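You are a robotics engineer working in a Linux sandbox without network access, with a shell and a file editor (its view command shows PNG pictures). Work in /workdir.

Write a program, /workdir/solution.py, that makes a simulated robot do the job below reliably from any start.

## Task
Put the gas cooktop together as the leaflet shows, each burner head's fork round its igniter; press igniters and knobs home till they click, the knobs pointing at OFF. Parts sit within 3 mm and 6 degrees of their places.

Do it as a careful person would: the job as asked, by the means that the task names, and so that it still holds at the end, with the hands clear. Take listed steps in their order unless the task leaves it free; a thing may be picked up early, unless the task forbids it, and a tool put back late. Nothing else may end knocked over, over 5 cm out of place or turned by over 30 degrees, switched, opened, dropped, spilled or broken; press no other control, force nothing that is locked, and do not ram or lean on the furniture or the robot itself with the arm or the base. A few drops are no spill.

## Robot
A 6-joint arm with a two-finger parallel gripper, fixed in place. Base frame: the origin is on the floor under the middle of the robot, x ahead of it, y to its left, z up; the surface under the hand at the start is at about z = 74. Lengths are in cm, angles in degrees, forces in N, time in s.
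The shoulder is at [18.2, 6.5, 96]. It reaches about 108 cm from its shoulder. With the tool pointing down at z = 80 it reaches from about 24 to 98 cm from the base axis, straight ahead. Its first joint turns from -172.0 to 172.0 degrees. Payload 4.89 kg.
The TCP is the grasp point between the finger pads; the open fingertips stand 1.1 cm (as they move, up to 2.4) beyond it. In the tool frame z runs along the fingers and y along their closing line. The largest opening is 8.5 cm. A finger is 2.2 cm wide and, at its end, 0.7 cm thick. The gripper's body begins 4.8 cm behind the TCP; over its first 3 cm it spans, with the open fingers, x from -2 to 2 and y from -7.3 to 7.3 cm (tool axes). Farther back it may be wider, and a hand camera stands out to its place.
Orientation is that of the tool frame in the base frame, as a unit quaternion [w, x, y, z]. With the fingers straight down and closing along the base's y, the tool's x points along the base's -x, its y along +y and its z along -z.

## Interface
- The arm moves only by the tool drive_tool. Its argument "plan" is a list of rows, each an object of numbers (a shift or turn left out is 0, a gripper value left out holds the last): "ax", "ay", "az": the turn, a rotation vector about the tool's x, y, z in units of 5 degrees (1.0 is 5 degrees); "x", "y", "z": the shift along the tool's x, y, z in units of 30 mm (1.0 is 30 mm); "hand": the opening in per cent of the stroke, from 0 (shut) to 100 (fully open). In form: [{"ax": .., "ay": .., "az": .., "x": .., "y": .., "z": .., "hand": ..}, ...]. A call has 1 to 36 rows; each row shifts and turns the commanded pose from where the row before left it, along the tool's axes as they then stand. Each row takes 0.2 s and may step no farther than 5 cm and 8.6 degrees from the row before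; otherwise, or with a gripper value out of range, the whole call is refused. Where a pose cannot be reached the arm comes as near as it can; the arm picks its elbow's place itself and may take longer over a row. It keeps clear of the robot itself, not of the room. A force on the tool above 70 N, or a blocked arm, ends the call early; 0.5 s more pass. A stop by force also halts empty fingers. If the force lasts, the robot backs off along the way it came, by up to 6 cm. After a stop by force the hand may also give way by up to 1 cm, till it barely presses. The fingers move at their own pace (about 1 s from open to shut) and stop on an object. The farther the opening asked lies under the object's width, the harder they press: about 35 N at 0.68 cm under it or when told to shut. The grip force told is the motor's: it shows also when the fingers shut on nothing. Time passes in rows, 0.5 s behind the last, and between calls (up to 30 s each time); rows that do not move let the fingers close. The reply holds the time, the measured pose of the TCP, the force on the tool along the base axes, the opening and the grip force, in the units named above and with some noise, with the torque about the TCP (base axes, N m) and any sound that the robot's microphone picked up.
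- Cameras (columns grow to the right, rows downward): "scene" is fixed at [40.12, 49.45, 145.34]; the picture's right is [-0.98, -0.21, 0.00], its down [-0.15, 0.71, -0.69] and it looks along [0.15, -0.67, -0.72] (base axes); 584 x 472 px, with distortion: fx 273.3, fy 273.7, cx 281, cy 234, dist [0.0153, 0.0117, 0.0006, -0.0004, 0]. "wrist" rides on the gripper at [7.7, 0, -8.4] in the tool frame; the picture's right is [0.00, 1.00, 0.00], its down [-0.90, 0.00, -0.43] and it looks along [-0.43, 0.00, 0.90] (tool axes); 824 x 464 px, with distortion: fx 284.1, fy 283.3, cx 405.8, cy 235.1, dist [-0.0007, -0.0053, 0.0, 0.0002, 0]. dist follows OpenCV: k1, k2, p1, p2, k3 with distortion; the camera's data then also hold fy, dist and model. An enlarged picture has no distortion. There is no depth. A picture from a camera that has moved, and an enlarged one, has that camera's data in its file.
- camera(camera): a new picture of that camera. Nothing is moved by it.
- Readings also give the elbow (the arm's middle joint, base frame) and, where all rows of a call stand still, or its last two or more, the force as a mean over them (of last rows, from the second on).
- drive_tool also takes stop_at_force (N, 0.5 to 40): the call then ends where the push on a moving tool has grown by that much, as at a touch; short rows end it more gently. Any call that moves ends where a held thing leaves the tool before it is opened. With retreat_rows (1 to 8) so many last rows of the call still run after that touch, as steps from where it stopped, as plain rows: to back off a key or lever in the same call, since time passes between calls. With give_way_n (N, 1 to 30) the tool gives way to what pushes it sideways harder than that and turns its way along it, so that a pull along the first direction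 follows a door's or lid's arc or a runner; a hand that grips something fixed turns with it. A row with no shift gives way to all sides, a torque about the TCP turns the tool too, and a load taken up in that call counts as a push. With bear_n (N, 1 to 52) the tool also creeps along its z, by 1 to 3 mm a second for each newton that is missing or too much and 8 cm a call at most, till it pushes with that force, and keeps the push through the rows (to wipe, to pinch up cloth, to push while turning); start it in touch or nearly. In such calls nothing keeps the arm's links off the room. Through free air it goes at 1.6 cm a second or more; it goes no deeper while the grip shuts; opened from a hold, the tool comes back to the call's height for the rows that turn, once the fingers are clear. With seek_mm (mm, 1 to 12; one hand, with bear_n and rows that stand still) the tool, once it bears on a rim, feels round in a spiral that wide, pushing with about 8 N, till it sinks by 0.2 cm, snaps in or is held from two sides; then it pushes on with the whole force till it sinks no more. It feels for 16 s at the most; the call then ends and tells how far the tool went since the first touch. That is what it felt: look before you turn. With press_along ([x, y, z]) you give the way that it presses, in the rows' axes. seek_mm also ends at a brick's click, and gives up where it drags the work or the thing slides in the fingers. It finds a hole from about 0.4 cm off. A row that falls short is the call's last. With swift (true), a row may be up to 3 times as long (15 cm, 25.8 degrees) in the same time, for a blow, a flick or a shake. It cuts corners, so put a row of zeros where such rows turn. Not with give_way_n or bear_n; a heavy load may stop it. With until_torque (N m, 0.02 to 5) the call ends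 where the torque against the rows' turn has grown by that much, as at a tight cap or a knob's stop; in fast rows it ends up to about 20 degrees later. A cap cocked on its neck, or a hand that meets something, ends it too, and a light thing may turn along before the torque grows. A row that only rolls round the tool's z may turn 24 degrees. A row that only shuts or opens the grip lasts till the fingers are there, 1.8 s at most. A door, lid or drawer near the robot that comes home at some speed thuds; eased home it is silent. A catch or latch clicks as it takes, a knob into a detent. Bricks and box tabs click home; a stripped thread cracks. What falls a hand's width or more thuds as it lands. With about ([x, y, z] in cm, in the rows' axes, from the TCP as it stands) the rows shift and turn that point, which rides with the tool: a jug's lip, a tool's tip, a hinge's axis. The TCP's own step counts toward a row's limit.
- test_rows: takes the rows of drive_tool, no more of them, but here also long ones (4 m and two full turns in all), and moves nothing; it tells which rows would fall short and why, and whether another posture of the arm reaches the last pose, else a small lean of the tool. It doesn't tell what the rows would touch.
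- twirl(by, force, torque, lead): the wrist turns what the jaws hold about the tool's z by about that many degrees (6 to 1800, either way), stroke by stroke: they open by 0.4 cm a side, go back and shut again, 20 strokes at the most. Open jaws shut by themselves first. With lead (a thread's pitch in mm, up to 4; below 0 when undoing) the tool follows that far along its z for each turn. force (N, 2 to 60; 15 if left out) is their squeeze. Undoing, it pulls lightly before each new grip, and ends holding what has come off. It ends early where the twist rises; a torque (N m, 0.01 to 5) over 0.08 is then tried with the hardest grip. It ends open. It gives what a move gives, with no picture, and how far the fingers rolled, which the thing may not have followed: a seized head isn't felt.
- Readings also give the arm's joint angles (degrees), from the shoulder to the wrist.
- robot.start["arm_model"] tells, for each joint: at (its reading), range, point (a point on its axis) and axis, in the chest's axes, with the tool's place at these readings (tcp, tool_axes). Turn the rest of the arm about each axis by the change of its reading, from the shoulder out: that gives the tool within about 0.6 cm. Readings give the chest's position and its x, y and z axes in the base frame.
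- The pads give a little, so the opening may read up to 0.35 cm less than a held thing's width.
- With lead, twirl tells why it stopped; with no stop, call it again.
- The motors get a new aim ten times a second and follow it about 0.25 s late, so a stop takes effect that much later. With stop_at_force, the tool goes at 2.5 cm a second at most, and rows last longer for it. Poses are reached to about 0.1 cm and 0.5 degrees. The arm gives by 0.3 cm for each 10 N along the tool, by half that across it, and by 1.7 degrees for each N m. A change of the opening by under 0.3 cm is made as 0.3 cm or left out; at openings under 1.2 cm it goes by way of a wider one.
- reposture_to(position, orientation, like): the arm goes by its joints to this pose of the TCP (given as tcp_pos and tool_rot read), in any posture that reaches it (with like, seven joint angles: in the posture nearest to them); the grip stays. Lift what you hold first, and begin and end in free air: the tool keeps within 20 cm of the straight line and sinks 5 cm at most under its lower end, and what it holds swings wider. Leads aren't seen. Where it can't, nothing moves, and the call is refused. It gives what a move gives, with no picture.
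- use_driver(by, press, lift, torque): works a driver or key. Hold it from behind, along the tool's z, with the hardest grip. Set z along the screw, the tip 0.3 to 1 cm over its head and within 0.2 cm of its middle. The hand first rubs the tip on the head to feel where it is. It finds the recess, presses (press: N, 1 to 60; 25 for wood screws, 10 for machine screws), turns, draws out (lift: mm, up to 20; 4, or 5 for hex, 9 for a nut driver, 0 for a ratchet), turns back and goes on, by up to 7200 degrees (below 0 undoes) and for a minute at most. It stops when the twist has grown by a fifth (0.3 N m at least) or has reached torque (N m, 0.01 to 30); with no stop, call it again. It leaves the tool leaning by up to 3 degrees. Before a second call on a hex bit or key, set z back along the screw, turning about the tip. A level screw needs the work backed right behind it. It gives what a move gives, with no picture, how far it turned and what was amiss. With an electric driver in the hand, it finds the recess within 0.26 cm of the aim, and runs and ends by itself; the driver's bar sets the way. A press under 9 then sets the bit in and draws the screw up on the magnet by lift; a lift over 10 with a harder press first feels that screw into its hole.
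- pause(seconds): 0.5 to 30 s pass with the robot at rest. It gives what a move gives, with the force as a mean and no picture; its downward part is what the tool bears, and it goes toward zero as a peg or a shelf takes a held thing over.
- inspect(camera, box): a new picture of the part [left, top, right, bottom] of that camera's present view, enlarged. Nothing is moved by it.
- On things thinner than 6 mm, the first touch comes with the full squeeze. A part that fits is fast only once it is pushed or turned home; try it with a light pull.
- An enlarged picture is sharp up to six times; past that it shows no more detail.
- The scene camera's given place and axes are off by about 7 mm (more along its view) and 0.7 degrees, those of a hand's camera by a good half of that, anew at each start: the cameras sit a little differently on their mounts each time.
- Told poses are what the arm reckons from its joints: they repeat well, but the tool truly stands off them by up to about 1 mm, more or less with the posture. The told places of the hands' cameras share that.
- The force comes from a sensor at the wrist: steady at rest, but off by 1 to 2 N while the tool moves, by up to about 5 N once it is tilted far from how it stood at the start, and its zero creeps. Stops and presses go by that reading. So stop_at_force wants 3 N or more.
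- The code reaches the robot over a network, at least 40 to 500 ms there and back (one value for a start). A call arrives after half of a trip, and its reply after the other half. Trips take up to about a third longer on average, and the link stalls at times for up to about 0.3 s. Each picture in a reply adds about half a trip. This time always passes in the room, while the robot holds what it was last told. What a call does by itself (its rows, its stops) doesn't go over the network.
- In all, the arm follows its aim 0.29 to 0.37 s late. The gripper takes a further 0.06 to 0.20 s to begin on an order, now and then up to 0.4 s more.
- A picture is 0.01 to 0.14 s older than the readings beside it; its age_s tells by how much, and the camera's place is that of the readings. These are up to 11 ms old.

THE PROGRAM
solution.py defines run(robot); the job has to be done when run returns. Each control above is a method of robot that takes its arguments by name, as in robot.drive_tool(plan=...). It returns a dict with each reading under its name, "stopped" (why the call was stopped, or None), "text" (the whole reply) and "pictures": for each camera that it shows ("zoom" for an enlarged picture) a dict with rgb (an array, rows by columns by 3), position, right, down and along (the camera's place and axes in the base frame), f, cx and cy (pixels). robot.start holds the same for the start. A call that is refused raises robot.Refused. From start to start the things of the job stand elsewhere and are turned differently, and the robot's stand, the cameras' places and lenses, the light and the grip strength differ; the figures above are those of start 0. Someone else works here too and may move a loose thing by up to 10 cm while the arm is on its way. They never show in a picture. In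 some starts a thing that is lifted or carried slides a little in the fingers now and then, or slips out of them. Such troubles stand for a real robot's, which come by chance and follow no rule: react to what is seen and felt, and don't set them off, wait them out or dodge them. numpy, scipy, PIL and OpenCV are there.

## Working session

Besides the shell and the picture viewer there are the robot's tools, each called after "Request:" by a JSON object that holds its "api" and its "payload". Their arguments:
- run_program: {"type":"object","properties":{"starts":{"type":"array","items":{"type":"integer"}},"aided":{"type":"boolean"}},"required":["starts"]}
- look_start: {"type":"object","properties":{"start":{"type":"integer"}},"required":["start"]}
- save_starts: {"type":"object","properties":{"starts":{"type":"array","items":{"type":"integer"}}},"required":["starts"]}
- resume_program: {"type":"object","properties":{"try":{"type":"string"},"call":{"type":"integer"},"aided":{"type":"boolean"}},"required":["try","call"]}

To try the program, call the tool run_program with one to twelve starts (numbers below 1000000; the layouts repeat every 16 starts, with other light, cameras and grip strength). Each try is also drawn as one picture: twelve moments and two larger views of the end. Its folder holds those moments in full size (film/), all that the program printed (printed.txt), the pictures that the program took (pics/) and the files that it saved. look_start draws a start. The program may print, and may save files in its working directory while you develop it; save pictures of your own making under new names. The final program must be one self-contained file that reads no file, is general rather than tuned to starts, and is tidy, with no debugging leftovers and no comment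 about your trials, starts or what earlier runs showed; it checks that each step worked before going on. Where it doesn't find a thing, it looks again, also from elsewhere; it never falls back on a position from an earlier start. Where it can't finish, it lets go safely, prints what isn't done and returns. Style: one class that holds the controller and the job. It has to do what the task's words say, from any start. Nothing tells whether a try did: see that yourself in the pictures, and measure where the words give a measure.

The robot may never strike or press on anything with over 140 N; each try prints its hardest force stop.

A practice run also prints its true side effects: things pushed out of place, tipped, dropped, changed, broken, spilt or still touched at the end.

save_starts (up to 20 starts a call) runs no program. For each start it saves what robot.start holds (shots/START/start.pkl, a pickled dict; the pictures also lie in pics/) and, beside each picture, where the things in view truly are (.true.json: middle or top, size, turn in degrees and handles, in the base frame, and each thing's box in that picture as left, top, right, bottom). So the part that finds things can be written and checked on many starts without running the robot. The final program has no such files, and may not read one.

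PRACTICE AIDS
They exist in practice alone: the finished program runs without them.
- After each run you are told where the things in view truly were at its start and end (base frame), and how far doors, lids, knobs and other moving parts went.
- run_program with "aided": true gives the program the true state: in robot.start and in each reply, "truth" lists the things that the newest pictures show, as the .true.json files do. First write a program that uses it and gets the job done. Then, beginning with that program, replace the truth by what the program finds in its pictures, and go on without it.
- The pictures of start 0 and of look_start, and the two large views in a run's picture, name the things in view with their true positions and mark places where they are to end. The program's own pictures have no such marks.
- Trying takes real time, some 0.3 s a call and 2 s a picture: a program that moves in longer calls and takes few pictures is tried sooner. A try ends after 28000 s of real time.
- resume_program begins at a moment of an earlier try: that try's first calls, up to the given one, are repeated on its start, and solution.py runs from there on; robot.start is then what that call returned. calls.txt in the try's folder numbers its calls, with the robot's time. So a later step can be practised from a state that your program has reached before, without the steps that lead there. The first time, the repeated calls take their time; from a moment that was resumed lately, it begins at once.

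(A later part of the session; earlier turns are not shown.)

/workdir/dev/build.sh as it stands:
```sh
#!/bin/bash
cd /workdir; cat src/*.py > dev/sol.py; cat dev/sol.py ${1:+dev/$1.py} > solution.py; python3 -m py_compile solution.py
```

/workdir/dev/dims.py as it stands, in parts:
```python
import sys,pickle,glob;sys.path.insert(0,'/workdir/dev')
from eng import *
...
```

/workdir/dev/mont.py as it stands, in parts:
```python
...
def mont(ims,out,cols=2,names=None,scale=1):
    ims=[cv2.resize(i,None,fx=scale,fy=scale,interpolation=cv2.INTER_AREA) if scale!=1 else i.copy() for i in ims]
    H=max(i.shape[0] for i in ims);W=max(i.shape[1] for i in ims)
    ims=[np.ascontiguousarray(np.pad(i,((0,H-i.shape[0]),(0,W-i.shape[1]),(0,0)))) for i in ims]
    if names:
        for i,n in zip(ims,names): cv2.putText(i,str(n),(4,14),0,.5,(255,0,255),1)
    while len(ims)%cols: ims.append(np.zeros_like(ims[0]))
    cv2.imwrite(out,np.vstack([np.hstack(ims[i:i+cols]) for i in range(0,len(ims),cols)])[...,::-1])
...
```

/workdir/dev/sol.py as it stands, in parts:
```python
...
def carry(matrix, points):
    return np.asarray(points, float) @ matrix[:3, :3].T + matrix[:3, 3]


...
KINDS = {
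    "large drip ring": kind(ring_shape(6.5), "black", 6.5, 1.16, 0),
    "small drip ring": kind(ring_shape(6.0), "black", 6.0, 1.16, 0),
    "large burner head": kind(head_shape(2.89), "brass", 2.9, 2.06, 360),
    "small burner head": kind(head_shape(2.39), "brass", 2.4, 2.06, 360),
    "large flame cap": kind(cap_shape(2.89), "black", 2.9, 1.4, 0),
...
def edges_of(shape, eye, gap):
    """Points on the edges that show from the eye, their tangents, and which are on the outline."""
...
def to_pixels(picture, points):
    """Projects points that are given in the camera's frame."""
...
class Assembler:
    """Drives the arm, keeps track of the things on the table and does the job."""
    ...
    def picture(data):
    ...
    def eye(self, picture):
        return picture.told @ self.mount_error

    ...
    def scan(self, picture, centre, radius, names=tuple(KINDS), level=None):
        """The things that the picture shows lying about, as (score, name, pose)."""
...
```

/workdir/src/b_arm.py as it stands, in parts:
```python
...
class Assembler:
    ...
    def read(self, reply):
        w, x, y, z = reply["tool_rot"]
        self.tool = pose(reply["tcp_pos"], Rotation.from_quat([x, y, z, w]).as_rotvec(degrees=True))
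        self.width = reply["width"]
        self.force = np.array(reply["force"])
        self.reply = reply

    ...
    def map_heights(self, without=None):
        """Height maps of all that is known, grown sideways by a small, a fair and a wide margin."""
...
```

```bash
cd /workdir; cat src/b_arm.py
```

```text
# ---------------------------------------------------------------- the controller and the job

CELL = 0.1
MAP_CORNER = np.array([-80.0, -50.0])
MAP_SIZE = (1600, 1100)


class Assembler:
    """Drives the arm, keeps track of the things on the table and does the job."""

    def __init__(self, robot):
        self.robot = robot
        self.read(robot.start)
        self.aim = self.tool.copy()
        self.arm = self.measure_arm(robot.start)
        self.lens = self.picture(robot.start["pictures"]["wrist"])
        self.mount = inv(self.tool) @ self.lens.told
        self.mount_error = np.eye(4)
        self.fingers = np.eye(4)
        self.hob = None
        self.leaflet = None
        self.things = []
        self.held = None
        self.stamps = {}
        self.heights = None

    # ------------------------------------------------------------ the arm

    def read(self, reply):
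        w, x, y, z = reply["tool_rot"]
        self.tool = pose(reply["tcp_pos"], Rotation.from_quat([x, y, z, w]).as_rotvec(degrees=True))
        self.width = reply["width"]
        self.force = np.array(reply["force"])
        self.reply = reply

    @staticmethod
    def measure_arm(start):
        model = start["arm_model"]
        points = np.array(model["point"]) + start["chest position"]
        tcp = np.array(model["tcp"]) + start["chest position"]
        left, along = np.array(model["axis"][1]), np.array(model["tool_axes"][2])
        hand = (tcp - points[5]) @ along
        wrist = tcp - hand * along
        upper, fore = (norm(np.cross(points[b] - points[a], left)) for a, b in ((1, 3), (3, 4)))
        return Record(base=points[0], upper=upper, fore=fore, hand=hand,
                      side=(wrist - points[0]) @ left, link=norm(wrist - points[5]))

    def posture(self, tool):
        """The arm's bend, roll and wrist joints for a tool pose, with the elbow up."""
        arm, along = self.arm, tool[:3, 2]
        wrist = tool[:3, 3] - arm.hand * along
        offset = wrist - arm.base
        swing = np.arctan2(offset[1], offset[0]) - np.arcsin(min(1, arm.side / norm(offset[:2])))
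        out = np.array([np.cos(swing), np.sin(swing), 0])
        left = np.array([-out[1], out[0], 0])
        axis = unit(np.cross(left, along))
        joint = wrist + arm.link * axis
        span = np.hypot((joint - arm.base) @ out, joint[2] - arm.base[2])
        cosine = (span ** 2 - arm.upper ** 2 - arm.fore ** 2) / (2 * arm.upper * arm.fore)
        bend = np.degrees(np.arccos(np.clip(cosine, -1, 1)))
        roll = np.degrees(np.arctan2(np.cross(axis, tool[:3, 0]) @ along, axis @ tool[:3, 0]))
        fits = (10 < bend < 148 and abs(roll) < 168 and abs(left @ along) < 0.88
                and (joint - arm.base) @ out > 15)
        return Record(fits=fits, bend=bend, roll=roll, axis=axis,
                      joints=np.array([wrist, joint, joint - arm.side * left]))

    def leg(self, start, end, step=4.5):
        """Tool poses on a straight line; the wrist rolls the way round that its joint allows."""
        rolls = self.posture(start).roll, self.posture(end).roll
        swing = unit(np.cross(start[:3, 2], end[:3, 2])) * between(start[:3, 2], end[:3, 2])

        def at(share):
            tool = pose(turn=share * swing) @ start
            tool[:3, 3] = start[:3, 3] + share * (end[:3, 3] - start[:3, 3])
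            return tool @ spin(rolls[0] + share * (rolls[1] - rolls[0]) - self.posture(tool).roll)

        count = max(1, int(np.ceil(norm(end[:3, 3] - start[:3, 3]) / step)))
        while True:
            poses = [at(k / count) for k in range(1, count)] + [end]
            worst = max(norm(turn_of(inv(a) @ b)) for a, b in zip([start] + poses, poses))
            if worst < 8.2:
                return poses
            count = int(count * worst / 8) + 1

    def drive(self, poses, **options):
        """Runs through the poses; tells whether the tool got to the last without being stopped."""
        for first in range(0, len(poses), 36):
            rows = []
            for target in poses[first:first + 36]:
                step = inv(self.aim) @ target
                values = [*step[:3, 3] / 3, *turn_of(step) / 5]
                rows.append(dict(zip(("x", "y", "z", "ax", "ay", "az"), map(float, values))))
                self.aim = target
            self.read(self.robot.drive_tool(plan=rows, **options))
            miss = inv(self.aim) @ self.tool
            astray = norm(miss[:3, 3]) > 0.25 or norm(turn_of(miss)) > 1.2
            if self.reply["stopped"] or astray or "bear_n" in options:
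                self.aim = self.tool.copy()
            if self.reply["stopped"] or norm(miss[:3, 3]) > 1.5 or norm(turn_of(miss)) > 5:
                return False
        return True

    def move(self, target, step=4.5, **options):
        return self.drive(self.leg(self.aim, target, step), **options)

    def trim(self, target, within=0.05):
        """Takes up what the arm leaves of a move; returns the aim that puts the tool on target."""
        for _ in range(4):
            miss = target @ inv(self.tool)
            if norm(target[:3, 3] - self.tool[:3, 3]) < within and norm(turn_of(miss)) < 0.6:
                break
            self.move(miss @ self.aim, step=1.0)
        return self.aim

    def set_fingers(self, width):
        self.read(self.robot.drive_tool(plan=[{"hand": float(np.clip(width / 8.5 * 100, 0, 100))}]))

    # ------------------------------------------------------------ keeping clear

    def stamp(self, shape, place):
        """A patch of the height map, in the cooktop's frame, for one shape."""
        local = inv(self.hob) @ place
        key = (id(shape), np.round(local, 3).tobytes())
        if key not in self.stamps:
            points = carry(local, edges_of(shape, carry(inv(local), local[:3, 3] + (1, 1, 900)), 1)[0])
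            low = np.clip((points.min(0)[:2] - 2.5 - MAP_CORNER) / CELL, 0, MAP_SIZE).astype(int)
            high = np.clip((points.max(0)[:2] + 2.5 - MAP_CORNER) / CELL, 0, MAP_SIZE).astype(int)
            cells = np.mgrid[low[0]:high[0], low[1]:high[1]].reshape(2, -1).T
            eye = local[:3, 3] + (0.01, 0.01, 3000)
            rays = unit(np.column_stack([MAP_CORNER + (cells + 0.5) * CELL, np.zeros(len(cells))]) - eye)
            top = eye[2] + rays[:, 2] * cast(shape, carry(inv(local), eye), rays @ local[:3, :3])
            self.stamps[key] = (slice(low[0], high[0]), slice(low[1], high[1])), top.reshape(high - low)
        return self.stamps[key]

    def solids(self, without=None):
        found = [(HOB, self.hob)] if self.hob is not None else []
        if self.leaflet is not None:
            found.append((LEAFLET, self.leaflet))
        return found + [(KINDS[thing.name].shape, thing.pose) for thing in self.things
                        if thing is not without and thing is not self.held]

    def map_heights(self, without=None):
        """Height maps of all that is known, grown sideways by a small, a fair and a wide margin."""
        top = np.full(MAP_SIZE, -DECK, np.float32)
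        for shape, place in self.solids(without):
            window, patch = self.stamp(shape, place)
            top[window] = np.maximum(top[window], patch)
        self.heights = [cv2.dilate(top, cv2.getStructuringElement(cv2.MORPH_ELLIPSE, (size, size)))
                        for size in (3, 9)] + [cv2.dilate(top, np.ones((31, 31), np.uint8))]

    def headroom(self, points, margin):
        """How far the lowest of the points is above the height map."""
        if self.heights is None:
            return points[:, 2].min() - TABLE - DECK - 8
        local = carry(inv(self.hob), points)
        cells = np.clip((local[:, :2] - MAP_CORNER) / CELL, 0, np.array(MAP_SIZE) - 1).astype(int)
        return (local[:, 2] - self.heights[margin][cells[:, 0], cells[:, 1]]).min()

    def wrist_fits(self, tool):
        arm = self.posture(tool)
        ball = 5.5 * np.array([(0, 0, -1.1), (1, 0, -0.6), (-1, 0, -0.6), (0, 1, -0.6), (0, -1, -0.6)])
        return arm.fits and self.headroom((arm.joints[:, None] + ball).reshape(-1, 3), 2) > 0.5

    def crowding(self, tool, skin):
        """0 where the hand has room, 1 where it just fits, infinite where it does not."""
        tips, rest = (carry(tool @ self.fingers, points) for points in skin)
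        if self.headroom(tips, 0) < 0 or self.headroom(rest, 1) < 0.25 or not self.wrist_fits(tool):
            return np.inf
        return 0.6 * (self.headroom(tips, 1) < 0) + 0.4 * (self.headroom(rest, 2) < 0.8)

    def route(self, start, end):
        """A way up, across and down that keeps the hand and its load well above everything."""
        skin = np.vstack(hand_points(self.width, reach_of(self.width)))[::3]
        if self.held is not None:
            load = edges_of(KINDS[self.held.name].shape, np.array([1.0, 1, -900]), 0.8)[0]
            skin = np.vstack([skin, carry(self.held.in_hand, load)])
        ends = [start, end]
        lowest = [carry(tool, skin)[:, 2].min() for tool in ends]
        floor = TABLE + DECK if self.hob is None else self.hob[2, 3]
        front = [] if self.hob is None else [carry(self.hob, (x, -14, 0)) for x in (-22, 0, 22)]
        for level, via in product(floor + np.array([1.5, 3.5, 5.5, 8, 11, 15, 20]), [None] + front):
            tops = [raised(tool, max(0, level - low)) for tool, low in zip(ends, lowest)]
            if via is not None:
                middle = self.leg(*tops)
                middle = middle[len(middle) // 2].copy()
                middle[:2, 3] = via[:2]
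                tops.insert(1, middle)
            across = [tool for a, b in zip(tops, tops[1:]) for tool in self.leg(a, b, 2.5)]
            if all(self.wrist_fits(tool) and self.headroom(carry(tool, skin), 2) > 1.0
                   for tool in across):
                return tops + [end]
        return None

    def travel(self, target):
        self.map_heights() if self.hob is not None else None
        corners = self.route(self.aim, target)
        if corners is None:
            return False
        poses = [self.aim]
        for corner in corners:
            if not np.allclose(corner, poses[-1], atol=0.01):
                poses += self.leg(poses[-1], corner) + [corner]
        return self.drive(poses[1:])
```

```bash
cd /workdir; cat src/c_see.py; cat dev/hook_survey.py
```

```text
    # ------------------------------------------------------------ pictures

    @staticmethod
    def picture(data):
        axes = np.column_stack([data["right"], data["down"], data["along"]])
        rgb = np.asarray(data["rgb"], np.float32)
        return Record(told=pose(data["position"], turn_of(axes)), size=np.array(rgb.shape[1::-1]),
                      focal=np.array([data["f"], data.get("fy", data["f"])]),
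                      centre=np.array([data["cx"], data["cy"]]),
                      dist=np.array(data.get("dist", np.zeros(5)), float),
                      tone=cv2.GaussianBlur(np.log(rgb + 25), (0, 0), 0.7))

    def snap(self, points=None):
        """A picture of the hand camera, enlarged so that it just shows the points."""
        size = self.lens.size
        zoom = 1
        if points is not None:
            pixels = to_pixels(self.lens, carry(inv(self.tool @ self.mount @ self.mount_error), points))
            low, high = np.clip(pixels.min(0), 0, size), np.clip(pixels.max(0), 0, size)
            zoom = min(6, (size / np.maximum(high - low, 1)).min())
        if zoom < 1.15:
            data = self.robot.camera(camera="wrist")["pictures"]["wrist"]
        else:
            corner = np.clip((low + high - size / zoom) / 2, 0, size - size / zoom)
            frame = [int(value) for value in (*corner, *(corner + size / zoom))]
            data = self.robot.inspect(camera="wrist", box=frame)["pictures"]["zoom"]
        picture = self.picture(data)
        picture.tool = picture.told @ inv(self.mount)
        picture.width = self.width
        return picture

    def eye(self, picture):
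        return picture.told @ self.mount_error

    def screens(self, picture, without=None):
        """What may hide a thing in the picture: the hand, its load and all other things."""
        found = [(hand_shape(picture.width), picture.tool @ self.fingers)]
        if self.held is not None and self.held is not without:
            found.append((KINDS[self.held.name].shape, picture.tool @ self.held.in_hand))
        return found + self.solids(without)

    def hidden(self, picture, points, screens):
        eye = self.eye(picture)[:3, 3]
        rays, distance = unit(points - eye), norm(points - eye, axis=1)
        covered = np.zeros(len(points), bool)
        for shape, place in screens:
            covered |= cast(shape, carry(inv(place), eye), rays @ place[:3, :3]) < distance - 0.3
        return covered

    def viewpoint(self, point, distance, azimuth, tilt, above=14):
        """The tool pose from which the point shows that far above the picture's middle."""
        sight = facing(azimuth, tilt)[:3, 2]
        tool = facing(azimuth, tilt + above - between(self.mount[:3, 2], UP))
        tool[:3, 3] = point - distance * sight - tool[:3, :3] @ self.mount[:3, 3]
        return tool

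    def view(self, point, distance, turn=0):
        """Takes the camera to look at a point, as steeply as the arm allows."""
        outward = heading(point - self.arm.base)
        for tilt, swerve in product((8, 18, 28, 38, 48), (turn, turn / 2, turn - 25, turn + 25)):
            target = self.viewpoint(point, distance, outward + swerve, tilt)
            if self.posture(target).fits and self.travel(target):
                return True
        return False

    @staticmethod
    def around(point, radius, height=0.0):
        rim = circle(np.asarray(point, float), radius, radius / 2)[0]
        return np.vstack([rim, rim + height * UP])

    # ------------------------------------------------------------ fitting models

    def trace(self, scene, values, reach, gap):
        """Compares a model's edges with its picture, for small changes of the values."""
        picture, shape, place, screens = scene
        to_camera = inv(self.eye(picture))
        seen = to_camera @ place(values)
        points, tangents, outline = edges_of(shape, inv(seen)[:3, 3], gap)
        pixels = to_pixels(picture, carry(seen, points))
        keep = inside(picture, pixels) & (carry(seen, points)[:, 2] > 3)
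        keep[keep] = ~self.hidden(picture, carry(place(values), points[keep]), screens)
        if keep.sum() < 12:
            return None
        points, pixels = points[keep], pixels[keep]
        along = unit(to_pixels(picture, carry(seen, points + 0.01 * tangents[keep])) - pixels)
        normals = along[:, ::-1] * (1, -1)
        slopes = [to_pixels(picture, carry(to_camera @ place(values + 1e-3 * step), points)) - pixels
                  for step in np.eye(len(values))]
        scale = picture.focal[0] / np.median(carry(seen, points)[:, 2])
        offsets, weights = edges_across(picture, pixels, normals, int(reach * scale) + 4)
        order = np.argsort(-weights, axis=1)[:, :max(4, weights.shape[1] // 6)]
        return Record(slopes=np.column_stack([(s * normals).sum(1) for s in slopes]) / 1e-3,
                      offsets=np.take_along_axis(offsets, order, 1), scale=scale,
                      weights=np.take_along_axis(weights, order, 1), outline=outline[keep],
                      shown=keep[outline].mean() if outline.any() else 0.0)

    @staticmethod
    def agreement(trace, change, blur):
        """For each model point: how well an edge backs it, and where that edge lies."""
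        blur = max(0.9, blur * trace.scale)
        misses = (trace.offsets - (trace.slopes @ change)[:, None]) / blur
        pulls = trace.weights * np.exp(-0.5 * misses ** 2)
        return pulls.max(1), (pulls * trace.offsets).sum(1) / (pulls.sum(1) + 1e-9), blur

    def settle(self, traces, values, change, spread, blurs):
        for blur in blurs:
            matrix, vector = np.diag(spread ** -2.0), -values / spread ** 2
            for trace in traces:
                backing, offsets, width = self.agreement(trace, change, blur)
                weights = backing * (1 + trace.outline) * 40 / len(backing) / width ** 2
                matrix = matrix + (trace.slopes.T * weights) @ trace.slopes
                vector = vector + (trace.slopes.T * weights) @ offsets
            change = np.linalg.solve(matrix, vector)
        return change

    def merit(self, traces, change, blur):
        return np.mean([np.average(self.agreement(trace, change, blur)[0], weights=1 + trace.outline)
                        for trace in traces])

    def align(self, scenes, spread, reach, gap):
        """Finds the values that lay the models on their pictures; edges may be off by reach."""
        spread = np.array(spread, float)
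        values = np.zeros(len(spread))
        guesses = np.random.default_rng(0).uniform(-2, 2, (500, len(spread))) * spread
        for stage, window in enumerate((reach, reach / 3, 0.06, 0.04)):
            traces = [self.trace(scene, values, window, gap * (2 if stage == 0 else 1))
                      for scene in scenes]
            traces = [trace for trace in traces if trace is not None]
            if not traces:
                return values, Record(outline=0.0, inner=0.0, shown=0.0)
            starts = [np.zeros(len(spread))]
            if stage == 0:
                starts += sorted(guesses, key=lambda guess: -self.merit(traces, guess, window / 6))[:5]
            blurs = np.geomspace(window / (6 if stage == 0 else 4), max(0.01, window / 25), 10)
            changes = [self.settle(traces, values, start, spread, blurs) for start in starts]
            change = max(changes, key=lambda c: self.merit(traces, c, blurs[-1])
                         - 0.004 * (((values + c) / spread) ** 2).sum())
            values = values + change
        backing = np.concatenate([self.agreement(trace, change, 0.035)[0] for trace in traces]) > 0.3
        outline = np.concatenate([trace.outline for trace in traces])
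        return values, Record(outline=backing[outline].sum() / max(1, outline.sum()),
                              inner=backing[~outline].sum() / max(1, (~outline).sum()),
                              shown=np.mean([trace.shown for trace in traces]))

    def fit(self, picture, shape, guess, spread, reach, screens, frame=None, gap=0.15):
        """Fits a pose; spread tells how far it may shift along and turn about the frame's axes."""
        frame = pose(guess[:3, 3]) if frame is None else frame
        free, relative = np.flatnonzero(spread), inv(frame) @ guess

        def place(values):
            change = np.zeros(6)
            change[free] = values
            return frame @ pose(change[:3], change[3:]) @ relative

        values, quality = self.align([(picture, shape, place, screens)], np.array(spread)[free],
                                     reach, gap)
        return place(values), quality

    # ------------------------------------------------------------ searching a picture

    def proposals(self, picture, stencil, period, step, centre, radius, level, cell, count):
        """The places and turns on a level top at which the stencil meets most edges."""
        if not hasattr(picture, "edges"):
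            pixels, directions = edge_pixels(picture)
            rays = [to_rays(picture, p) @ self.eye(picture)[:3, :3].T for p in (pixels, pixels + directions)]
            hand = self.screens(picture)[:1]
            keep = (rays[0][:, 2] < -0.2) & ~self.hidden(picture, self.eye(picture)[:3, 3] + 25 * rays[0], hand)
            picture.edges, picture.layers = [ray[keep] for ray in rays], {}
        pad, span = int(23 / cell), int(2 * radius / cell)
        corner = np.asarray(centre[:2]) - radius - pad * cell

        def layer(height):
            key = (round((level + height) / 0.3), cell, tuple(corner))
            if key not in picture.layers:
                eye = self.eye(picture)[:3, 3]
                a, b = (eye[:2] + ray[:, :2] / ray[:, 2:] * (key[0] * 0.3 - eye[2]) for ray in picture.edges)
                cells = np.round((a - corner) / cell).astype(int)
                on = ((cells >= 0) & (cells < span + 2 * pad)).all(1)
                maps = np.zeros((BINS, span + 2 * pad, span + 2 * pad), np.float32)
                for lean in (-0.25, 0.25):
                    bins = np.round(heading((b - a).T) / 180 * BINS + lean).astype(int) % BINS
                    maps[bins[on], cells[on, 0], cells[on, 1]] = 1
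                maps = np.array([np.maximum(m, 0.7 * cv2.dilate(m, np.ones((3, 3)))) for m in maps])
                picture.layers[key] = (100 * (maps - 0.7 * maps.mean(0))).astype(np.int8)
            return picture.layers[key]

        best, best_turn = np.full((span, span), -1.0), np.zeros((span, span))
        for turn in np.arange(0, max(period, 1), step):
            cells = np.round(stencil[:, :2] @ spin(turn)[:2, :2].T / cell).astype(int) + pad
            bins = np.round((stencil[:, 2] + turn) / 180 * BINS).astype(int) % BINS
            total = np.zeros((span, span), np.int16)
            for (i, j), k, (low, high) in zip(cells, bins, stencil[:, 3:]):
                window = (k, slice(i, i + span), slice(j, j + span))
                total += np.maximum(layer(low)[window], layer(high)[window])
            score = total / (100 * len(stencil))
            best_turn[score > best] = turn
            best = np.maximum(best, score)
        peaks = np.argwhere((best == cv2.dilate(best, np.ones((9, 9)))) & (best > 0.22))
        peaks = sorted(peaks, key=lambda p: -best[tuple(p)])[:count]
        return [pose((*(corner + (p + pad) * cell), level), (0, 0, best_turn[tuple(p)])) for p in peaks]

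    def colour_fits(self, picture, name, place):
        """Whether the thing, taken to lie there, shows its kind's colour."""
        model, eye = KINDS[name], self.eye(picture)
        seen = inv(eye) @ place
        outline = to_pixels(picture, carry(seen, edges_of(model.shape, inv(seen)[:3, 3], 0.3)[0]))
        middle, half = (outline.max(0) + outline.min(0)) / 2, np.ptp(outline, axis=0) * 0.6
        pixels = middle + half * np.mgrid[-1:1:60j, -1:1:60j].reshape(2, -1).T
        pixels = pixels[inside(picture, pixels)]
        rays = to_rays(picture, pixels) @ seen[:3, :3]
        distance = cast(model.shape, inv(seen)[:3, 3], rays)
        points = inv(seen)[:3, 3] + rays * np.minimum(distance, 50)[:, None]
        clear = ~self.hidden(picture, carry(place, points), self.screens(picture)[:1])
        on, off = np.isfinite(distance) & clear, np.isinf(distance) & clear
        if on.sum() < 30 or off.sum() < 30:
            return False
        red, green, blue = sample(picture, pixels[None])[0].T
        light, yellow, greenish = (red + green + blue) / 3, red - blue, green - (red + blue) / 2
        dark = np.percentile(light[on], 30) - np.percentile(light[off], 70)
        if model.colour == "white":
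            pin, body = on & (points[:, 2] < -0.05), on & (points[:, 2] > 0.05)
            return pin.any() and body.any() and np.median(yellow[pin]) > np.median(yellow[body]) + 0.25
        if model.colour == "brass":
            return np.median(yellow[on]) > 0.6
        if model.colour == "wood":
            return dark > -0.4 and np.median(yellow[on]) > 0.1
        plain = np.median(yellow[on]) < 0.5 and abs(np.median(greenish[on])) < 0.15
        return plain and (model.colour == "chrome" or dark < -0.4)

    def fit_resting(self, picture, name, guess, reach, thing=None, turns=(0,)):
        """Fits a thing that rests on a level top; returns its pose and a score, 0 if not there."""
        model, screens = KINDS[name], self.screens(picture, thing)
        turning = model.period > 0 or model.rest[2, 2] < 0.5
        spread = (reach / 2, reach / 2, 0.04, 0, 0, min(8, 25 * reach / model.radius) * turning)
        frame = pose((guess @ inv(model.rest))[:3, 3])
        best = guess, 0.0
        for turn in turns:
            start = frame @ spin(turn) @ inv(frame) @ guess
            place, quality = self.fit(picture, model.shape, start, spread, reach, screens, frame,
                                      gap=0.04 * model.radius + 0.03)
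            score = quality.outline + 0.5 * quality.inner
            if (quality.outline > 0.62 and quality.shown > 0.45 and score > best[1]
                    and self.colour_fits(picture, name, place)):
                best = place, score
        return best

    def scan(self, picture, centre, radius, names=tuple(KINDS), level=None):
        """The things that the picture shows lying about, as (score, name, pose)."""
        level = self.hob[2, 3] - DECK if level is None else level
        found = []
        for name in names:
            model = KINDS[name]
            period = 360 if model.rest[2, 2] < 0.5 else model.period
            step = 3 if name in ("pan support", "holder") else 12
            for guess in self.proposals(picture, stencil_of(model.shape, model.rest), period, step,
                                        centre, radius, level, 0.2, model.count + 3):
                x, y, z = carry(inv(self.hob), guess[:3, 3])
                if z < -1 and abs(x) < 17 and abs(y) < 12:
                    continue
                turns = (0, 180) if name in ("knob", "igniter") else (0,)
                place, score = self.fit_resting(picture, name, guess @ model.rest, 0.5, turns=turns)
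                if score:
                    found.append((score, name, place))
        return found

    # ------------------------------------------------------------ the cooktop and the leaflet

    def spot_hob(self, picture, centre, radius):
        stencil, hand = stencil_of(HOB, np.eye(4)), self.screens(picture)[:1]
        for guess in self.proposals(picture, stencil[::2], 360, 2.5, centre, radius, TABLE + DECK, 0.4, 3):
            place, quality = self.fit(picture, HOB, guess, (0.4, 0.4, 0.5, 0, 0, 1.2), 1.0, hand, gap=0.4)
            if quality.inner > 0.55 and quality.shown > 0.3:
                return place
        return None

    def find_hob(self):
        """Looks round from above the table until the cooktop shows."""
        for azimuth, distance in product((0, -40, 40, -80, 80), (75,)):
            point = carry(spin(azimuth), (distance, 0, TABLE))
            if self.travel(self.viewpoint(point, 50, azimuth, 30, above=12)):
                self.hob = self.spot_hob(self.snap(), point, 55)
                if self.hob is not None:
                    return True
        return False

    def calibrate(self):
        """Fits the cooktop's pose and the camera's true seat on the hand to several views."""
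        middle, corners = self.hob[:3, 3], carry(self.hob, list(product((-18, 18), (-13, 13), (0,))))
        ahead, pictures = heading(middle - self.arm.base), []
        for turn, tilt in ((0, 42), (-65, 12), (0, 5), (70, 35), (125, 12)):
            target = self.viewpoint(middle, 33, ahead + turn, tilt, above=10)
            if self.posture(target).fits and self.travel(target):
                pictures.append(self.snap(corners))
        if len(pictures) < 3:
            return False
        for reach in (1.0, 0.2):
            hob = self.hob

            def seen_by(picture):
                eye = self.eye(picture)
                return lambda v: (eye @ inv(eye @ pose(v[4:7], v[7:])) @ hob @ pose(v[:3], (0, 0, v[3])))

            scenes = [(p, HOB, seen_by(p), self.screens(p)[:1]) for p in pictures]
            spread = np.array([0.3, 0.3, 0.3, 0.5, 0.25, 0.25, 0.25, 0.4, 0.4, 0.4])
            values, quality = self.align(scenes, spread, reach, 0.35)
            self.hob = hob @ pose(values[:3], (0, 0, values[3]))
            self.mount_error = self.mount_error @ pose(values[4:7], values[7:])
        return quality.inner > 0.55

    def find_fingers(self):
        """Measures where the open fingers truly stand in the tool's frame."""
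        shape = hand_shape(self.width)
        picture = self.snap(carry(self.tool, list(product((-1.2, 1.2), (-5.3, 5.3), (-3, 1.4)))))
        place, quality = self.fit(picture, shape, picture.tool, (0.1, 0.1, 0.1, 0, 0, 0), 0.3, [],
                                  picture.tool, gap=0.1)
        shift = inv(picture.tool) @ place
        if quality.outline > 0.5 and norm(shift[:3, 3]) < 0.35:
            self.fingers = shift

    def find_leaflet(self):
        """The leaflet stands behind the cooktop, and the hand has to keep off it."""
        point = carry(self.hob, (0, 24, 3))
        for turn in (0, 25, -25):
            if not self.travel(self.viewpoint(point, 55, heading(self.hob[:3, 1]) + turn, 45, above=14)):
                continue
            picture = self.snap()
            rims = [carry(LEAFLET_LEAN, line(np.array([-22, 0, z]), np.array([22, 0, z]), 1.5)[0])
                    for z in (0, 30)]
            stencil = np.array([(x, y, 0, z, z) for x, y, z in np.vstack(rims)])
            fits = [self.fit(picture, LEAFLET, guess @ LEAFLET_LEAN, (2, 0.6, 0, 0, 0, 1.5), 3.5,
                             self.screens(picture), guess, gap=0.6)
                    for guess in self.proposals(picture, stencil, 360, 1.5, point, 24,
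                                                self.hob[2, 3] - DECK, 0.4, 8)]
            fits = [(quality.outline, place) for place, quality in fits if quality.shown > 0.4]
            score, place = max(fits, key=lambda entry: entry[0], default=(0, None))
            if score > 0.6:
                self.leaflet = place
                return True
        return False


import pickle
class Dev(Assembler):
    n=0
    def snap(self,points=None):
        p=super().snap(points); self.n+=1
        q=Record(**vars(p)); q.tone=np.round(np.exp(p.tone)-25).clip(0,255).astype(np.uint8)
        return p
def run(robot):
    import time
    a=Dev(robot); pics=[]
    orig=a.picture
    def keep(data):
        p=orig(data); pics.append(dict(data=dict(data),width=a.width)); return p
    a.picture=keep
    t=time.process_time()
    a.set_fingers(8.5)
    print('hob',a.find_hob(),a.hob is not None and (np.round(a.hob[:3,3],2),round(heading(a.hob[:3,0]),1)),round(time.process_time()-t,1))
    print('leaflet',a.find_leaflet(),a.leaflet is not None and (np.round(carry(inv(a.hob),a.leaflet[:3,3]),1),round(heading((inv(a.hob)@a.leaflet)[:3,0]),1)),round(time.process_time()-t,1))
    print('cal',a.calibrate(),np.round(a.hob[:3,3],2),round(heading(a.hob[:3,0]),2),np.round(a.mount_error[:3,3],2),np.round(turn_of(a.mount_error),2),round(time.process_time()-t,1))
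    a.find_fingers(); print('fingers',np.round(a.fingers[:3,3],3))
    n0=len(pics); cs=[]
    for x,y in((-38,-10),(-38,14),(0,-19),(0,18),(38,14),(38,-10)):
        P=carry(a.hob,(x,y,-DECK))
        if a.view(P,42): a.snap(a.around(P,17)); cs.append(P)
        else: print('no view',x,y)
    pickle.dump(dict(start={k:v for k,v in robot.start.items()},pics=pics,n0=n0,cs=cs,hob=a.hob,leaflet=a.leaflet,me=a.mount_error,fingers=a.fingers),open('survey.pkl','wb'))
```

View /workdir/start0/pics/000_scene.png

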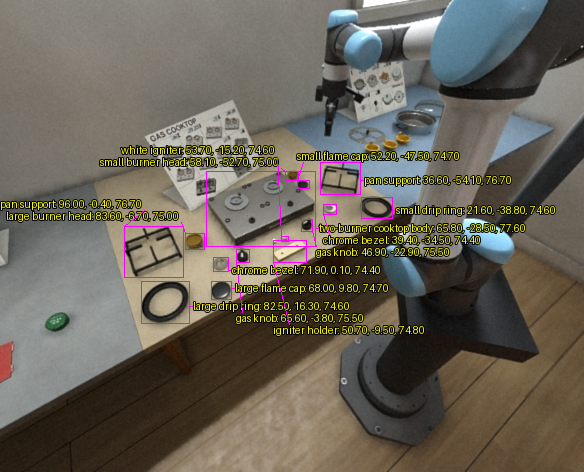

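```bash
cd /workdir; python3 - <<'E'
s=open('src/c_see.py').read()
s=s.replace("pad, span = int(23 / cell), int(2 * radius / cell)\n        corner = np.asarray(centre[:2]) - radius - pad * cell",
"pad, span = int(max(12, norm(stencil[:, :2], axis=1).max() + 1) / cell), int(2 * radius / cell)\n        corner = np.asarray(centre[:2]) - radius - pad * cell")
open('src/c_see.py','w').write(s)
s=open('src/b_arm.py').read()
s=s.replace("        self.map_heights() if self.hob is not None else None\n","        if self.hob is not None:\n            self.map_heights()\n")
open('src/b_arm.py','w').write(s)
E
dev/build.sh hook_survey; ls runs; cat shots/0/pics/*wrist*.true.json | head -c 3000; ls shots/0 shots/0/pics
```

```text
002_start1
003_start0
004_start0
005_start0
006_start0
007_start0
008_start1
009_start3
010_start0
{"time_s": 0.0, "things": [{"name": "two-burner cooktop body", "centre": [65.8, -28.5, 77.6], "size": [34.2, 24.7, 7.3], "yaw": -135.0, "tilt": 0, "foot_top_z": [74.0, 81.3], "box": [356, 178, 623, 405]}, {"name": "large drip ring", "centre": [82.5, 16.3, 74.6], "size": [13.0, 13.0, 1.2], "yaw": -15.0, "tilt": 0, "foot_top_z": [74.0, 75.2], "box": [671, 342, 746, 391]}, {"name": "large burner head", "centre": [83.6, -6.7, 75.0], "size": [7.2, 5.8, 2.1], "yaw": 146.0, "tilt": 0, "foot_top_z": [74.0, 76.1]}, {"name": "large flame cap", "centre": [68.0, 9.8, 74.7], "size": [5.8, 5.8, 1.4], "yaw": -135.0, "tilt": 0, "foot_top_z": [74.0, 75.4], "box": [690, 296, 730, 324]}, {"name": "pan support", "centre": [96.0, -0.4, 76.7], "size": [15.1, 15.1, 5.4], "yaw": 44.0, "tilt": 0, "foot_top_z": [74.0, 79.4], "box": [551, 409, 632, 453]}, {"name": "chrome bezel", "centre": [71.9, 0.1, 74.4], "size": [5.0, 5.0, 0.8], "yaw": 148.0, "tilt": 0, "foot_top_z": [74.0, 74.8], "box":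 [628, 313, 660, 338]}, {"name": "small drip ring", "centre": [21.6, -38.8, 74.6], "size": [12.0, 12.0, 1.2], "yaw": 72.0, "tilt": 0, "foot_top_z": [74.0, 75.2], "box": [392, -15, 484, 14]}, {"name": "small burner head", "centre": [58.1, -52.7, 75.0], "size": [6.2, 4.8, 2.1], "yaw": 33.0, "tilt": 0, "foot_top_z": [74.0, 76.1], "box": [314, 242, 353, 279]}, {"name": "small flame cap", "centre": [52.2, -47.5, 74.7], "size": [4.8, 4.8, 1.4], "yaw": -17.0, "tilt": 0, "foot_top_z": [74.0, 75.4], "box": [350, 208, 384, 240]}, {"name": "pan support", "centre": [36.6, -54.1, 76.7], "size": [15.1, 15.1, 5.4], "yaw": 87.0, "tilt": 0, "foot_top_z": [74.0, 79.4], "box": [219, 18, 369, 175]}, {"name": "chrome bezel", "centre": [39.4, -34.5, 74.4], "size": [5.0, 5.0, 0.8], "yaw": 5.0, "tilt": 0, "foot_top_z": [74.0, 74.8], "box": [446, 108, 487, 151]}, {"name": "gas knob", "centre": [65.6, -3.8, 75.5], "size": [3.8, 3.8, 3.0], "yaw": 21.0, "tilt": 0, "foot_top_z": [74.0, 77.0], "box": [621, 286, 659, 313]}, {"name": "white igniter", "centre": [56.9, -13.1, 74.6], "size": [1.2, 1.2, 2.9], "yaw": -63.0, "tilt": 90, "foot_top_z": [74.0, 75.2], "box": [585, 246, 605, 258]}, {"name": "gas knob", "centre": [46.9, -22.9, 75.5], "size": [3.8, 3.8, 3.0], "yaw": -40.0, "tilt": 0, "foot_top_z": [74.0, 77.0], "box": [530, 173, 566, 205]}, {"name": "white igniter", "centre": [53.7, -15.2, 74.6], "size": [1.2, 1.2, 2.9], "yaw": 155.0, "tilt": 90, "foot_top_z": [74.0, 75.2], "box": [580, 225, 595, 241]}, {"name": "igniter holder", "centre": [50.7, -9.5, 74.8], "size": [11.0, 3.6, 1.6], "yaw": -135.0, "tilt": 0, "foot_top_z": [74.0, 75.6], "box": [601, 178, 666, 249]}]}shots/0:
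pics
start.pkl

shots/0/pics:
000_scene.json
000_scene.png
000_scene.true.json
000_wrist.json
000_wrist.png
000_wrist.true.json
```

Request:
{"api": "run_program", "payload": {"starts": [0]}}

```text
start 0: the program ran to its end; ended at 41 s after 28 calls; force stops 0; side effects: none; picture: runs/011_start0/film.png
truly, at the start (base frame, cm): two-burner cooktop body middle [65.8, -28.5, 77.6], turned -135.0 degrees; large drip ring middle [82.5, 16.3, 74.6], turned -15.0 degrees; large burner head middle [83.6, -6.7, 75.0], turned 146.0 degrees; large flame cap middle [68.0, 9.8, 74.7], turned -135.0 degrees; pan support middle [96.0, -0.4, 76.7], turned 44.0 degrees; chrome bezel middle [71.9, 0.1, 74.4], turned 148.0 degrees; small drip ring middle [21.6, -38.8, 74.6], turned 72.0 degrees; small burner head middle [58.1, -52.7, 75.0], turned 33.0 degrees; small flame cap middle [52.2, -47.5, 74.7], turned -17.0 degrees; pan support middle [36.6, -54.1, 76.7], turned 87.0 degrees; chrome bezel middle [39.4, -34.5, 74.4], turned 5.0 degrees; gas knob middle [65.6, -3.8, 75.5], turned 21.0 degrees; white igniter middle [56.9, -13.1, 74.6], turned -63.0 degrees; gas knob middle [46.9, -22.9, 75.5], turned -40.0 degrees; white igniter middle [53.7, -15.2, 74.6], turned 155.0 degrees; igniter holder middle [50.7, -9.5, 74.8], turned -135.0 degrees
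truly, at the end (base frame, cm): two-burner cooktop body middle [65.8, -28.5, 77.6], turned -135.0 degrees; large drip ring middle [82.5, 16.3, 74.6], turned -15.0 degrees; large burner head middle [83.6, -6.7, 75.0], turned 146.0 degrees; large flame cap middle [68.0, 9.8, 74.7], turned -135.0 degrees; pan support middle [96.0, -0.4, 76.7], turned 44.0 degrees; chrome bezel middle [71.9, 0.1, 74.4], turned 148.0 degrees; small drip ring middle [21.6, -38.8, 74.6], turned 72.0 degrees; small burner head middle [58.1, -52.7, 75.0], turned 33.0 degrees; small flame cap middle [52.2, -47.5, 74.7], turned -17.0 degrees; pan support middle [36.6, -54.1, 76.7], turned 87.0 degrees; chrome bezel middle [39.4, -34.5, 74.4], turned 5.0 degrees; gas knob middle [65.6, -3.8, 75.5], turned 21.0 degrees; white igniter middle [56.9, -13.1, 74.6], turned -63.0 degrees; gas knob middle [46.9, -22.9, 75.5], turned -40.0 degrees; white igniter middle [53.7, -15.2, 74.6], turned 155.0 degrees
hob True (array([ 65.58, -28.56,  79.12]), np.float64(-134.9)) 1.1
leaflet True (array([-3.4, 21. , -5. ]), np.float64(17.6)) 1.9
cal True [ 65.81 -28.54  78.99] -134.73 [-0.24  0.05 -0.18] [-0.    0.48 -0.03] 4.0
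fingers [ 0.105  0.05  -0.013]
```

```bash
cd /workdir; ls runs/011_start0 runs/011_start0/pics; cat dev/mont.py; cat runs/011_start0/calls.txt | cut -c1-150 | head -40
```

```text
runs/011_start0:
calls.txt
film
film.png
pics
printed.txt
solution.py
survey.pkl

runs/011_start0/pics:
000_scene.json
000_scene.png
000_wrist.json
000_wrist.png
003_wrist.json
003_wrist.png
006_wrist.json
006_wrist.png
008_zoom.json
008_zoom.png
011_zoom.json
011_zoom.png
013_zoom.json
013_zoom.png
016_zoom.json
016_zoom.png
018_zoom.json
018_zoom.png
019_zoom.json
019_zoom.png
022_zoom.json
022_zoom.png
024_zoom.json
024_zoom.png
026_zoom.json
026_zoom.png
029_zoom.json
029_zoom.png
031_zoom.json
031_zoom.png
034_zoom.json
034_zoom.png
import sys,pickle,cv2,numpy as np,glob,os
def mont(ims,out,cols=2,names=None,scale=1):
    ims=[cv2.resize(i,None,fx=scale,fy=scale,interpolation=cv2.INTER_AREA) if scale!=1 else i.copy() for i in ims]
    H=max(i.shape[0] for i in ims);W=max(i.shape[1] for i in ims)
    ims=[np.ascontiguousarray(np.pad(i,((0,H-i.shape[0]),(0,W-i.shape[1]),(0,0)))) for i in ims]
    if names:
        for i,n in zip(ims,names): cv2.putText(i,str(n),(4,14),0,.5,(255,0,255),1)
    while len(ims)%cols: ims.append(np.zeros_like(ims[0]))
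    cv2.imwrite(out,np.vstack([np.hstack(ims[i:i+cols]) for i in range(0,len(ims),cols)])[...,::-1])
if __name__=='__main__':
    run,out,cols,scale=sys.argv[1:5]; names=sys.argv[5:]
    ims=[]
    for n in names:
        f=f'{run}/{n}.pkl'
        if os.path.exists(f): im=pickle.load(open(f,'rb'))['pic']['rgb'][::-1,::-1]
        else: im=cv2.imread(glob.glob(f'{run}/pics/{n}*.png')[0])[...,::-1]
        ims.append(np.ascontiguousarray(im))
    mont(ims,out,int(cols),names,float(scale))
1 0.9 s drive_tool
2 4.0 s drive_tool
3 4.1 s camera
4 7.5 s drive_tool
5 7.5 s camera
6 10.2 s drive_tool
7 10.3 s inspect
8 13.0 s drive_tool
9 13.2 s inspect
10 16.1 s drive_tool
11 16.2 s inspect
12 19.2 s drive_tool
13 19.3 s inspect
14 21.9 s drive_tool
15 22.0 s inspect
16 23.9 s inspect
17 27.7 s drive_tool
18 27.8 s inspect
19 29.6 s drive_tool
20 29.7 s inspect
21 32.4 s drive_tool
22 32.5 s inspect
23 35.1 s drive_tool
24 35.2 s inspect
25 38.2 s drive_tool
26 38.2 s inspect
27 40.4 s drive_tool
28 40.5 s inspect
```

```bash
cd /workdir; python3 dev/mont.py runs/011_start0 v/a.png 2 0.9 022_ 024_ 026_ 029_ 031_ 034_ 006_ 019_
```

```text
(no output)
```

View /workdir/v/a.png

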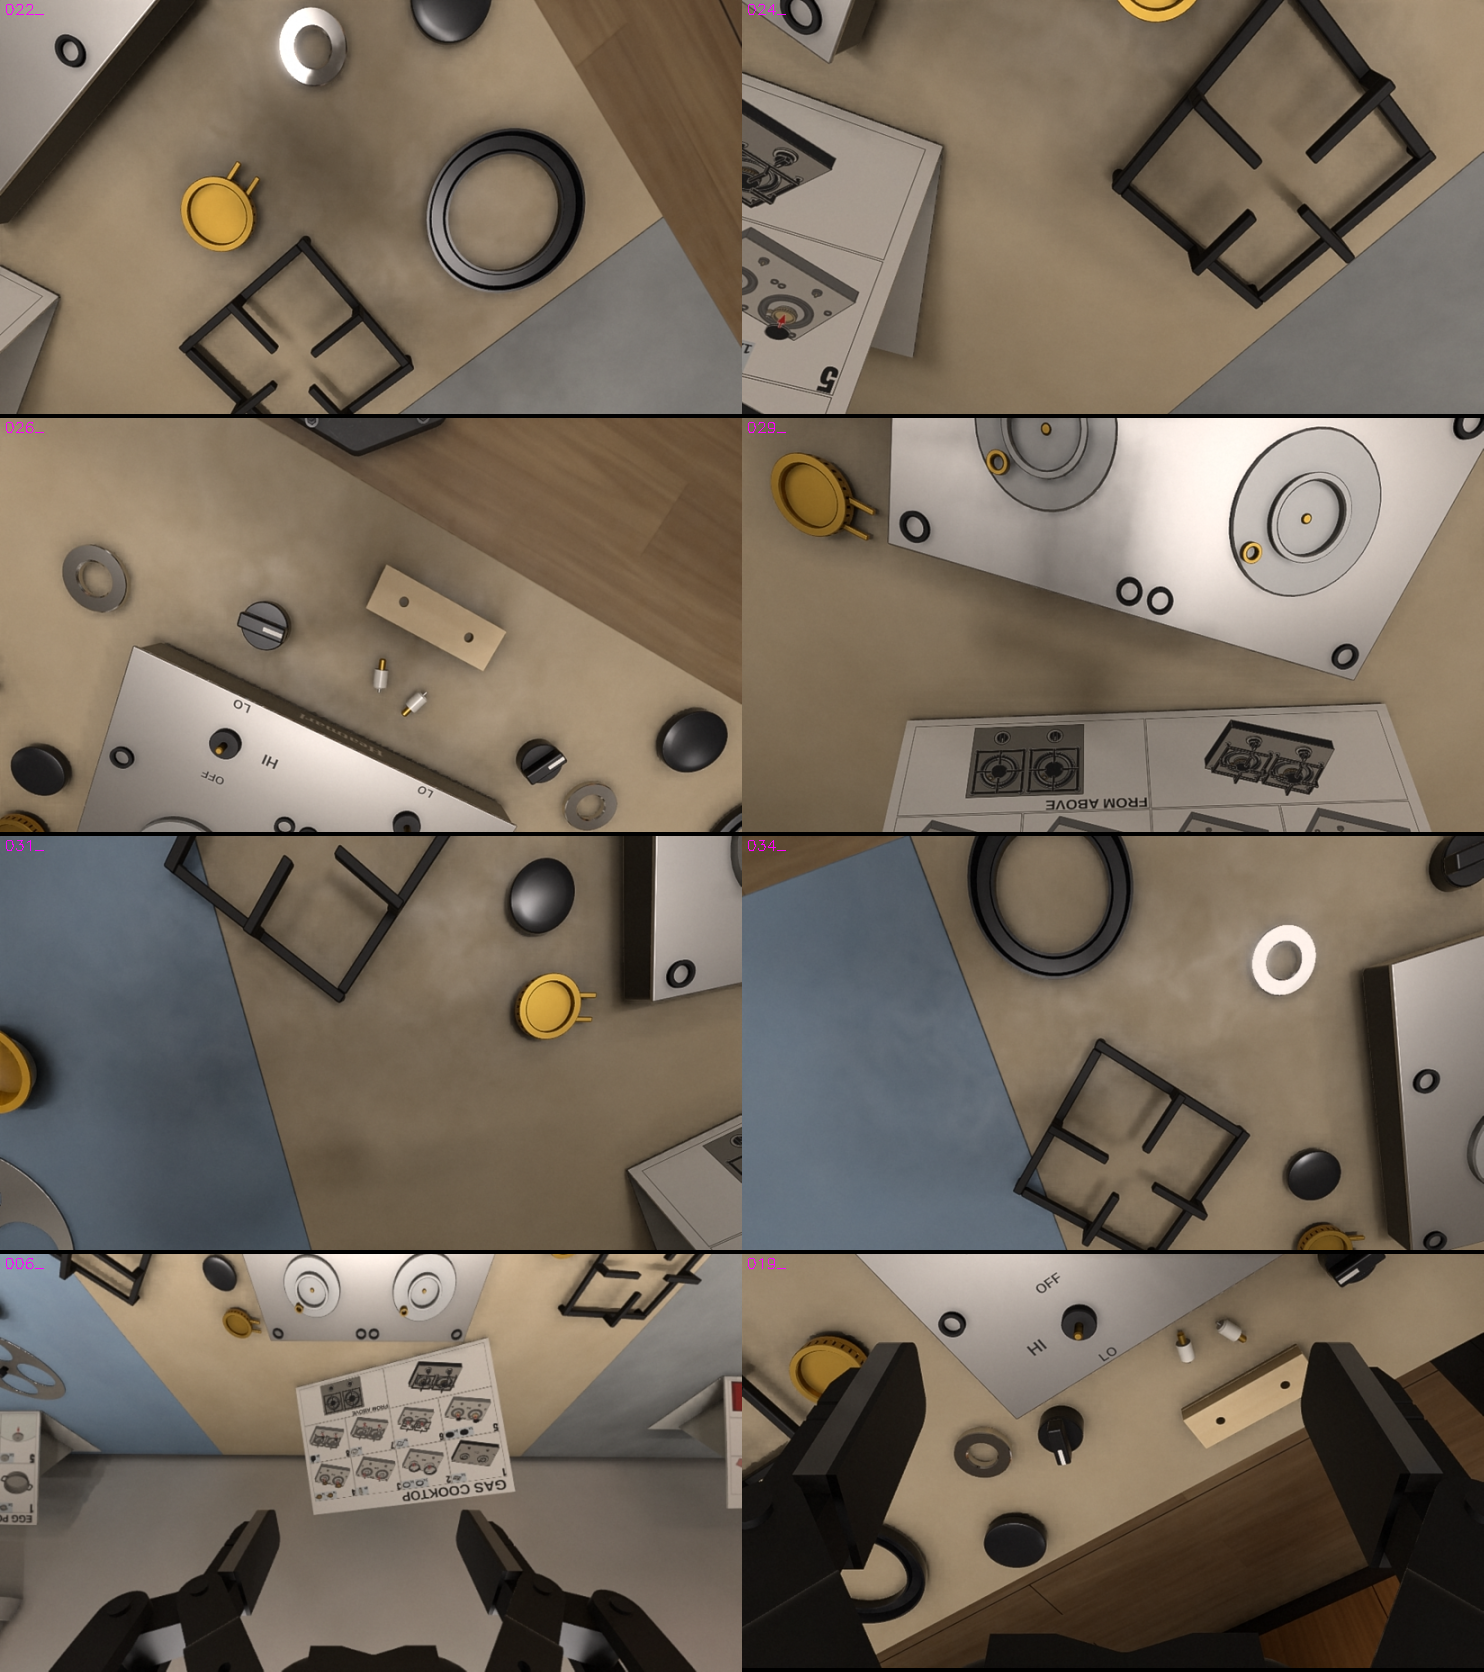

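```bash
cd /workdir; cat > dev/off.py <<'E'
import sys,pickle,json,time,glob
sys.path.insert(0,'/workdir/dev')
from sol import *
import sol
from mont import mont
np.set_printoptions(precision=2,suppress=True,linewidth=150)
NAME={'white igniter':'igniter','gas knob':'knob','chrome bezel':'bezel','igniter holder':'holder'}
def load(run):
    d=pickle.load(open(run+'/survey.pkl','rb'))
    a=Assembler(Record(start=d['start'])); a.hob=d['hob']; a.leaflet=d['leaflet']; a.mount_error=d['me']; a.fingers=d['fingers']
    ps=[]
    for q in d['pics']:
        p=a.picture(q['data']); p.tool=p.told@inv(a.mount); p.width=q['width']; p.rgb=q['data']['rgb']; ps.append(p)
    return a,d,ps
def truth(start):
    T={}
    for f in glob.glob(f'/workdir/shots/{start%16}/pics/*.true.json'):
        for t in json.load(open(f))['things']:
            T[(t['name'],tuple(t['centre']))]=t
    return [(NAME.get(n,n),np.array(c),t['yaw']) for (n,c),t in T.items() if NAME.get(n,n) in KINDS]
def draw(a,p,im,shape,place,col=(255,0,255),gap=0.1):
    seen=inv(a.eye(p))@place
    pts=edges_of(shape,inv(seen)[:3,3],gap)[0]
    for u,v in to_pixels(p,carry(seen,pts)):
        if 0<=u<im.shape[1]-1 and 0<=v<im.shape[0]-1: im[int(round(v)),int(round(u))]=col
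if __name__=='__main__':
    for run in sys.argv[1:]:
        a,d,ps=load(run); st=int(run.split('start')[-1]); T=truth(st); ims=[]
        got=[]
        for p,c in zip(ps[d['n0']:],d['cs']):
            t=time.process_time()
            f=a.scan(p,c,28)
            im=p.rgb.copy()
            for s,n,pl in f:
                draw(a,p,im,KINDS[n].shape,pl)
                e=min([norm(c2[:2]-pl[:2,3]) for n2,c2,y in T if n2==n],default=99)
                print('  ',n,round(s,2),pl[:3,3],'err',round(e,2))
            ims.append(im); print('tile',round(time.process_time()-t,1))
        mont(ims,'/workdir/v/a.png',2,None,.9)
E
python3 dev/off.py runs/011_start0
```

```text
   large drip ring 1.28 [82.41 16.43 73.99] err 0.16
   small drip ring 0.84 [82.44 16.13 73.99] err 81.97
   large burner head 1.33 [84.05 -7.03 73.99] err 0.56
   small burner head 1.01 [84.05 -7.02 73.99] err 52.53
   small flame cap 1.08 [68.35  9.7  73.99] err 59.43
   pan support 1.42 [95.89 -0.31 74.01] err 0.14
   bezel 1.2 [71.74  0.16 73.98] err 0.18
   holder 0.85 [97.44 -4.8  73.99] err 46.97
tile 3.5
   pan support 1.43 [95.91 -0.23 74.02] err 0.19
tile 3.0
   large flame cap 1.16 [67.91  9.8  73.99] err 0.09
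   small flame cap 1.23 [ 39.3  -34.32  73.99] err 18.44
   igniter 1.27 [ 57.08 -13.62  74.58] err 0.55
   igniter 1.38 [ 53.05 -14.95  74.58] err 0.7
   bezel 1.35 [ 39.25 -34.45  73.98] err 0.16
   bezel 1.37 [71.75  0.11 73.99] err 0.15
   knob 1.46 [ 46.74 -22.89  73.99] err 0.16
   knob 1.45 [65.44 -3.77 73.99] err 0.16
   holder 1.5 [50.57 -9.51 73.98] err 0.13
tile 3.3
   small burner head 1.42 [ 57.38 -53.04  74.  ] err 0.8
tile 1.8
   small burner head 1.33 [ 57.39 -53.01  73.99] err 0.77
   small flame cap 1.34 [ 52.09 -47.44  73.98] err 0.13
   pan support 1.45 [ 36.46 -54.02  74.01] err 0.16
   bezel 0.94 [ 52.12 -47.43  73.99] err 18.14
tile 2.9
   small drip ring 1.44 [ 21.43 -38.76  73.98] err 0.18
   small flame cap 1.33 [ 52.07 -47.52  73.98] err 0.13
   pan support 1.44 [ 36.44 -54.11  74.01] err 0.16
   bezel 1.07 [ 39.28 -34.43  73.98] err 0.13
tile 3.1
```

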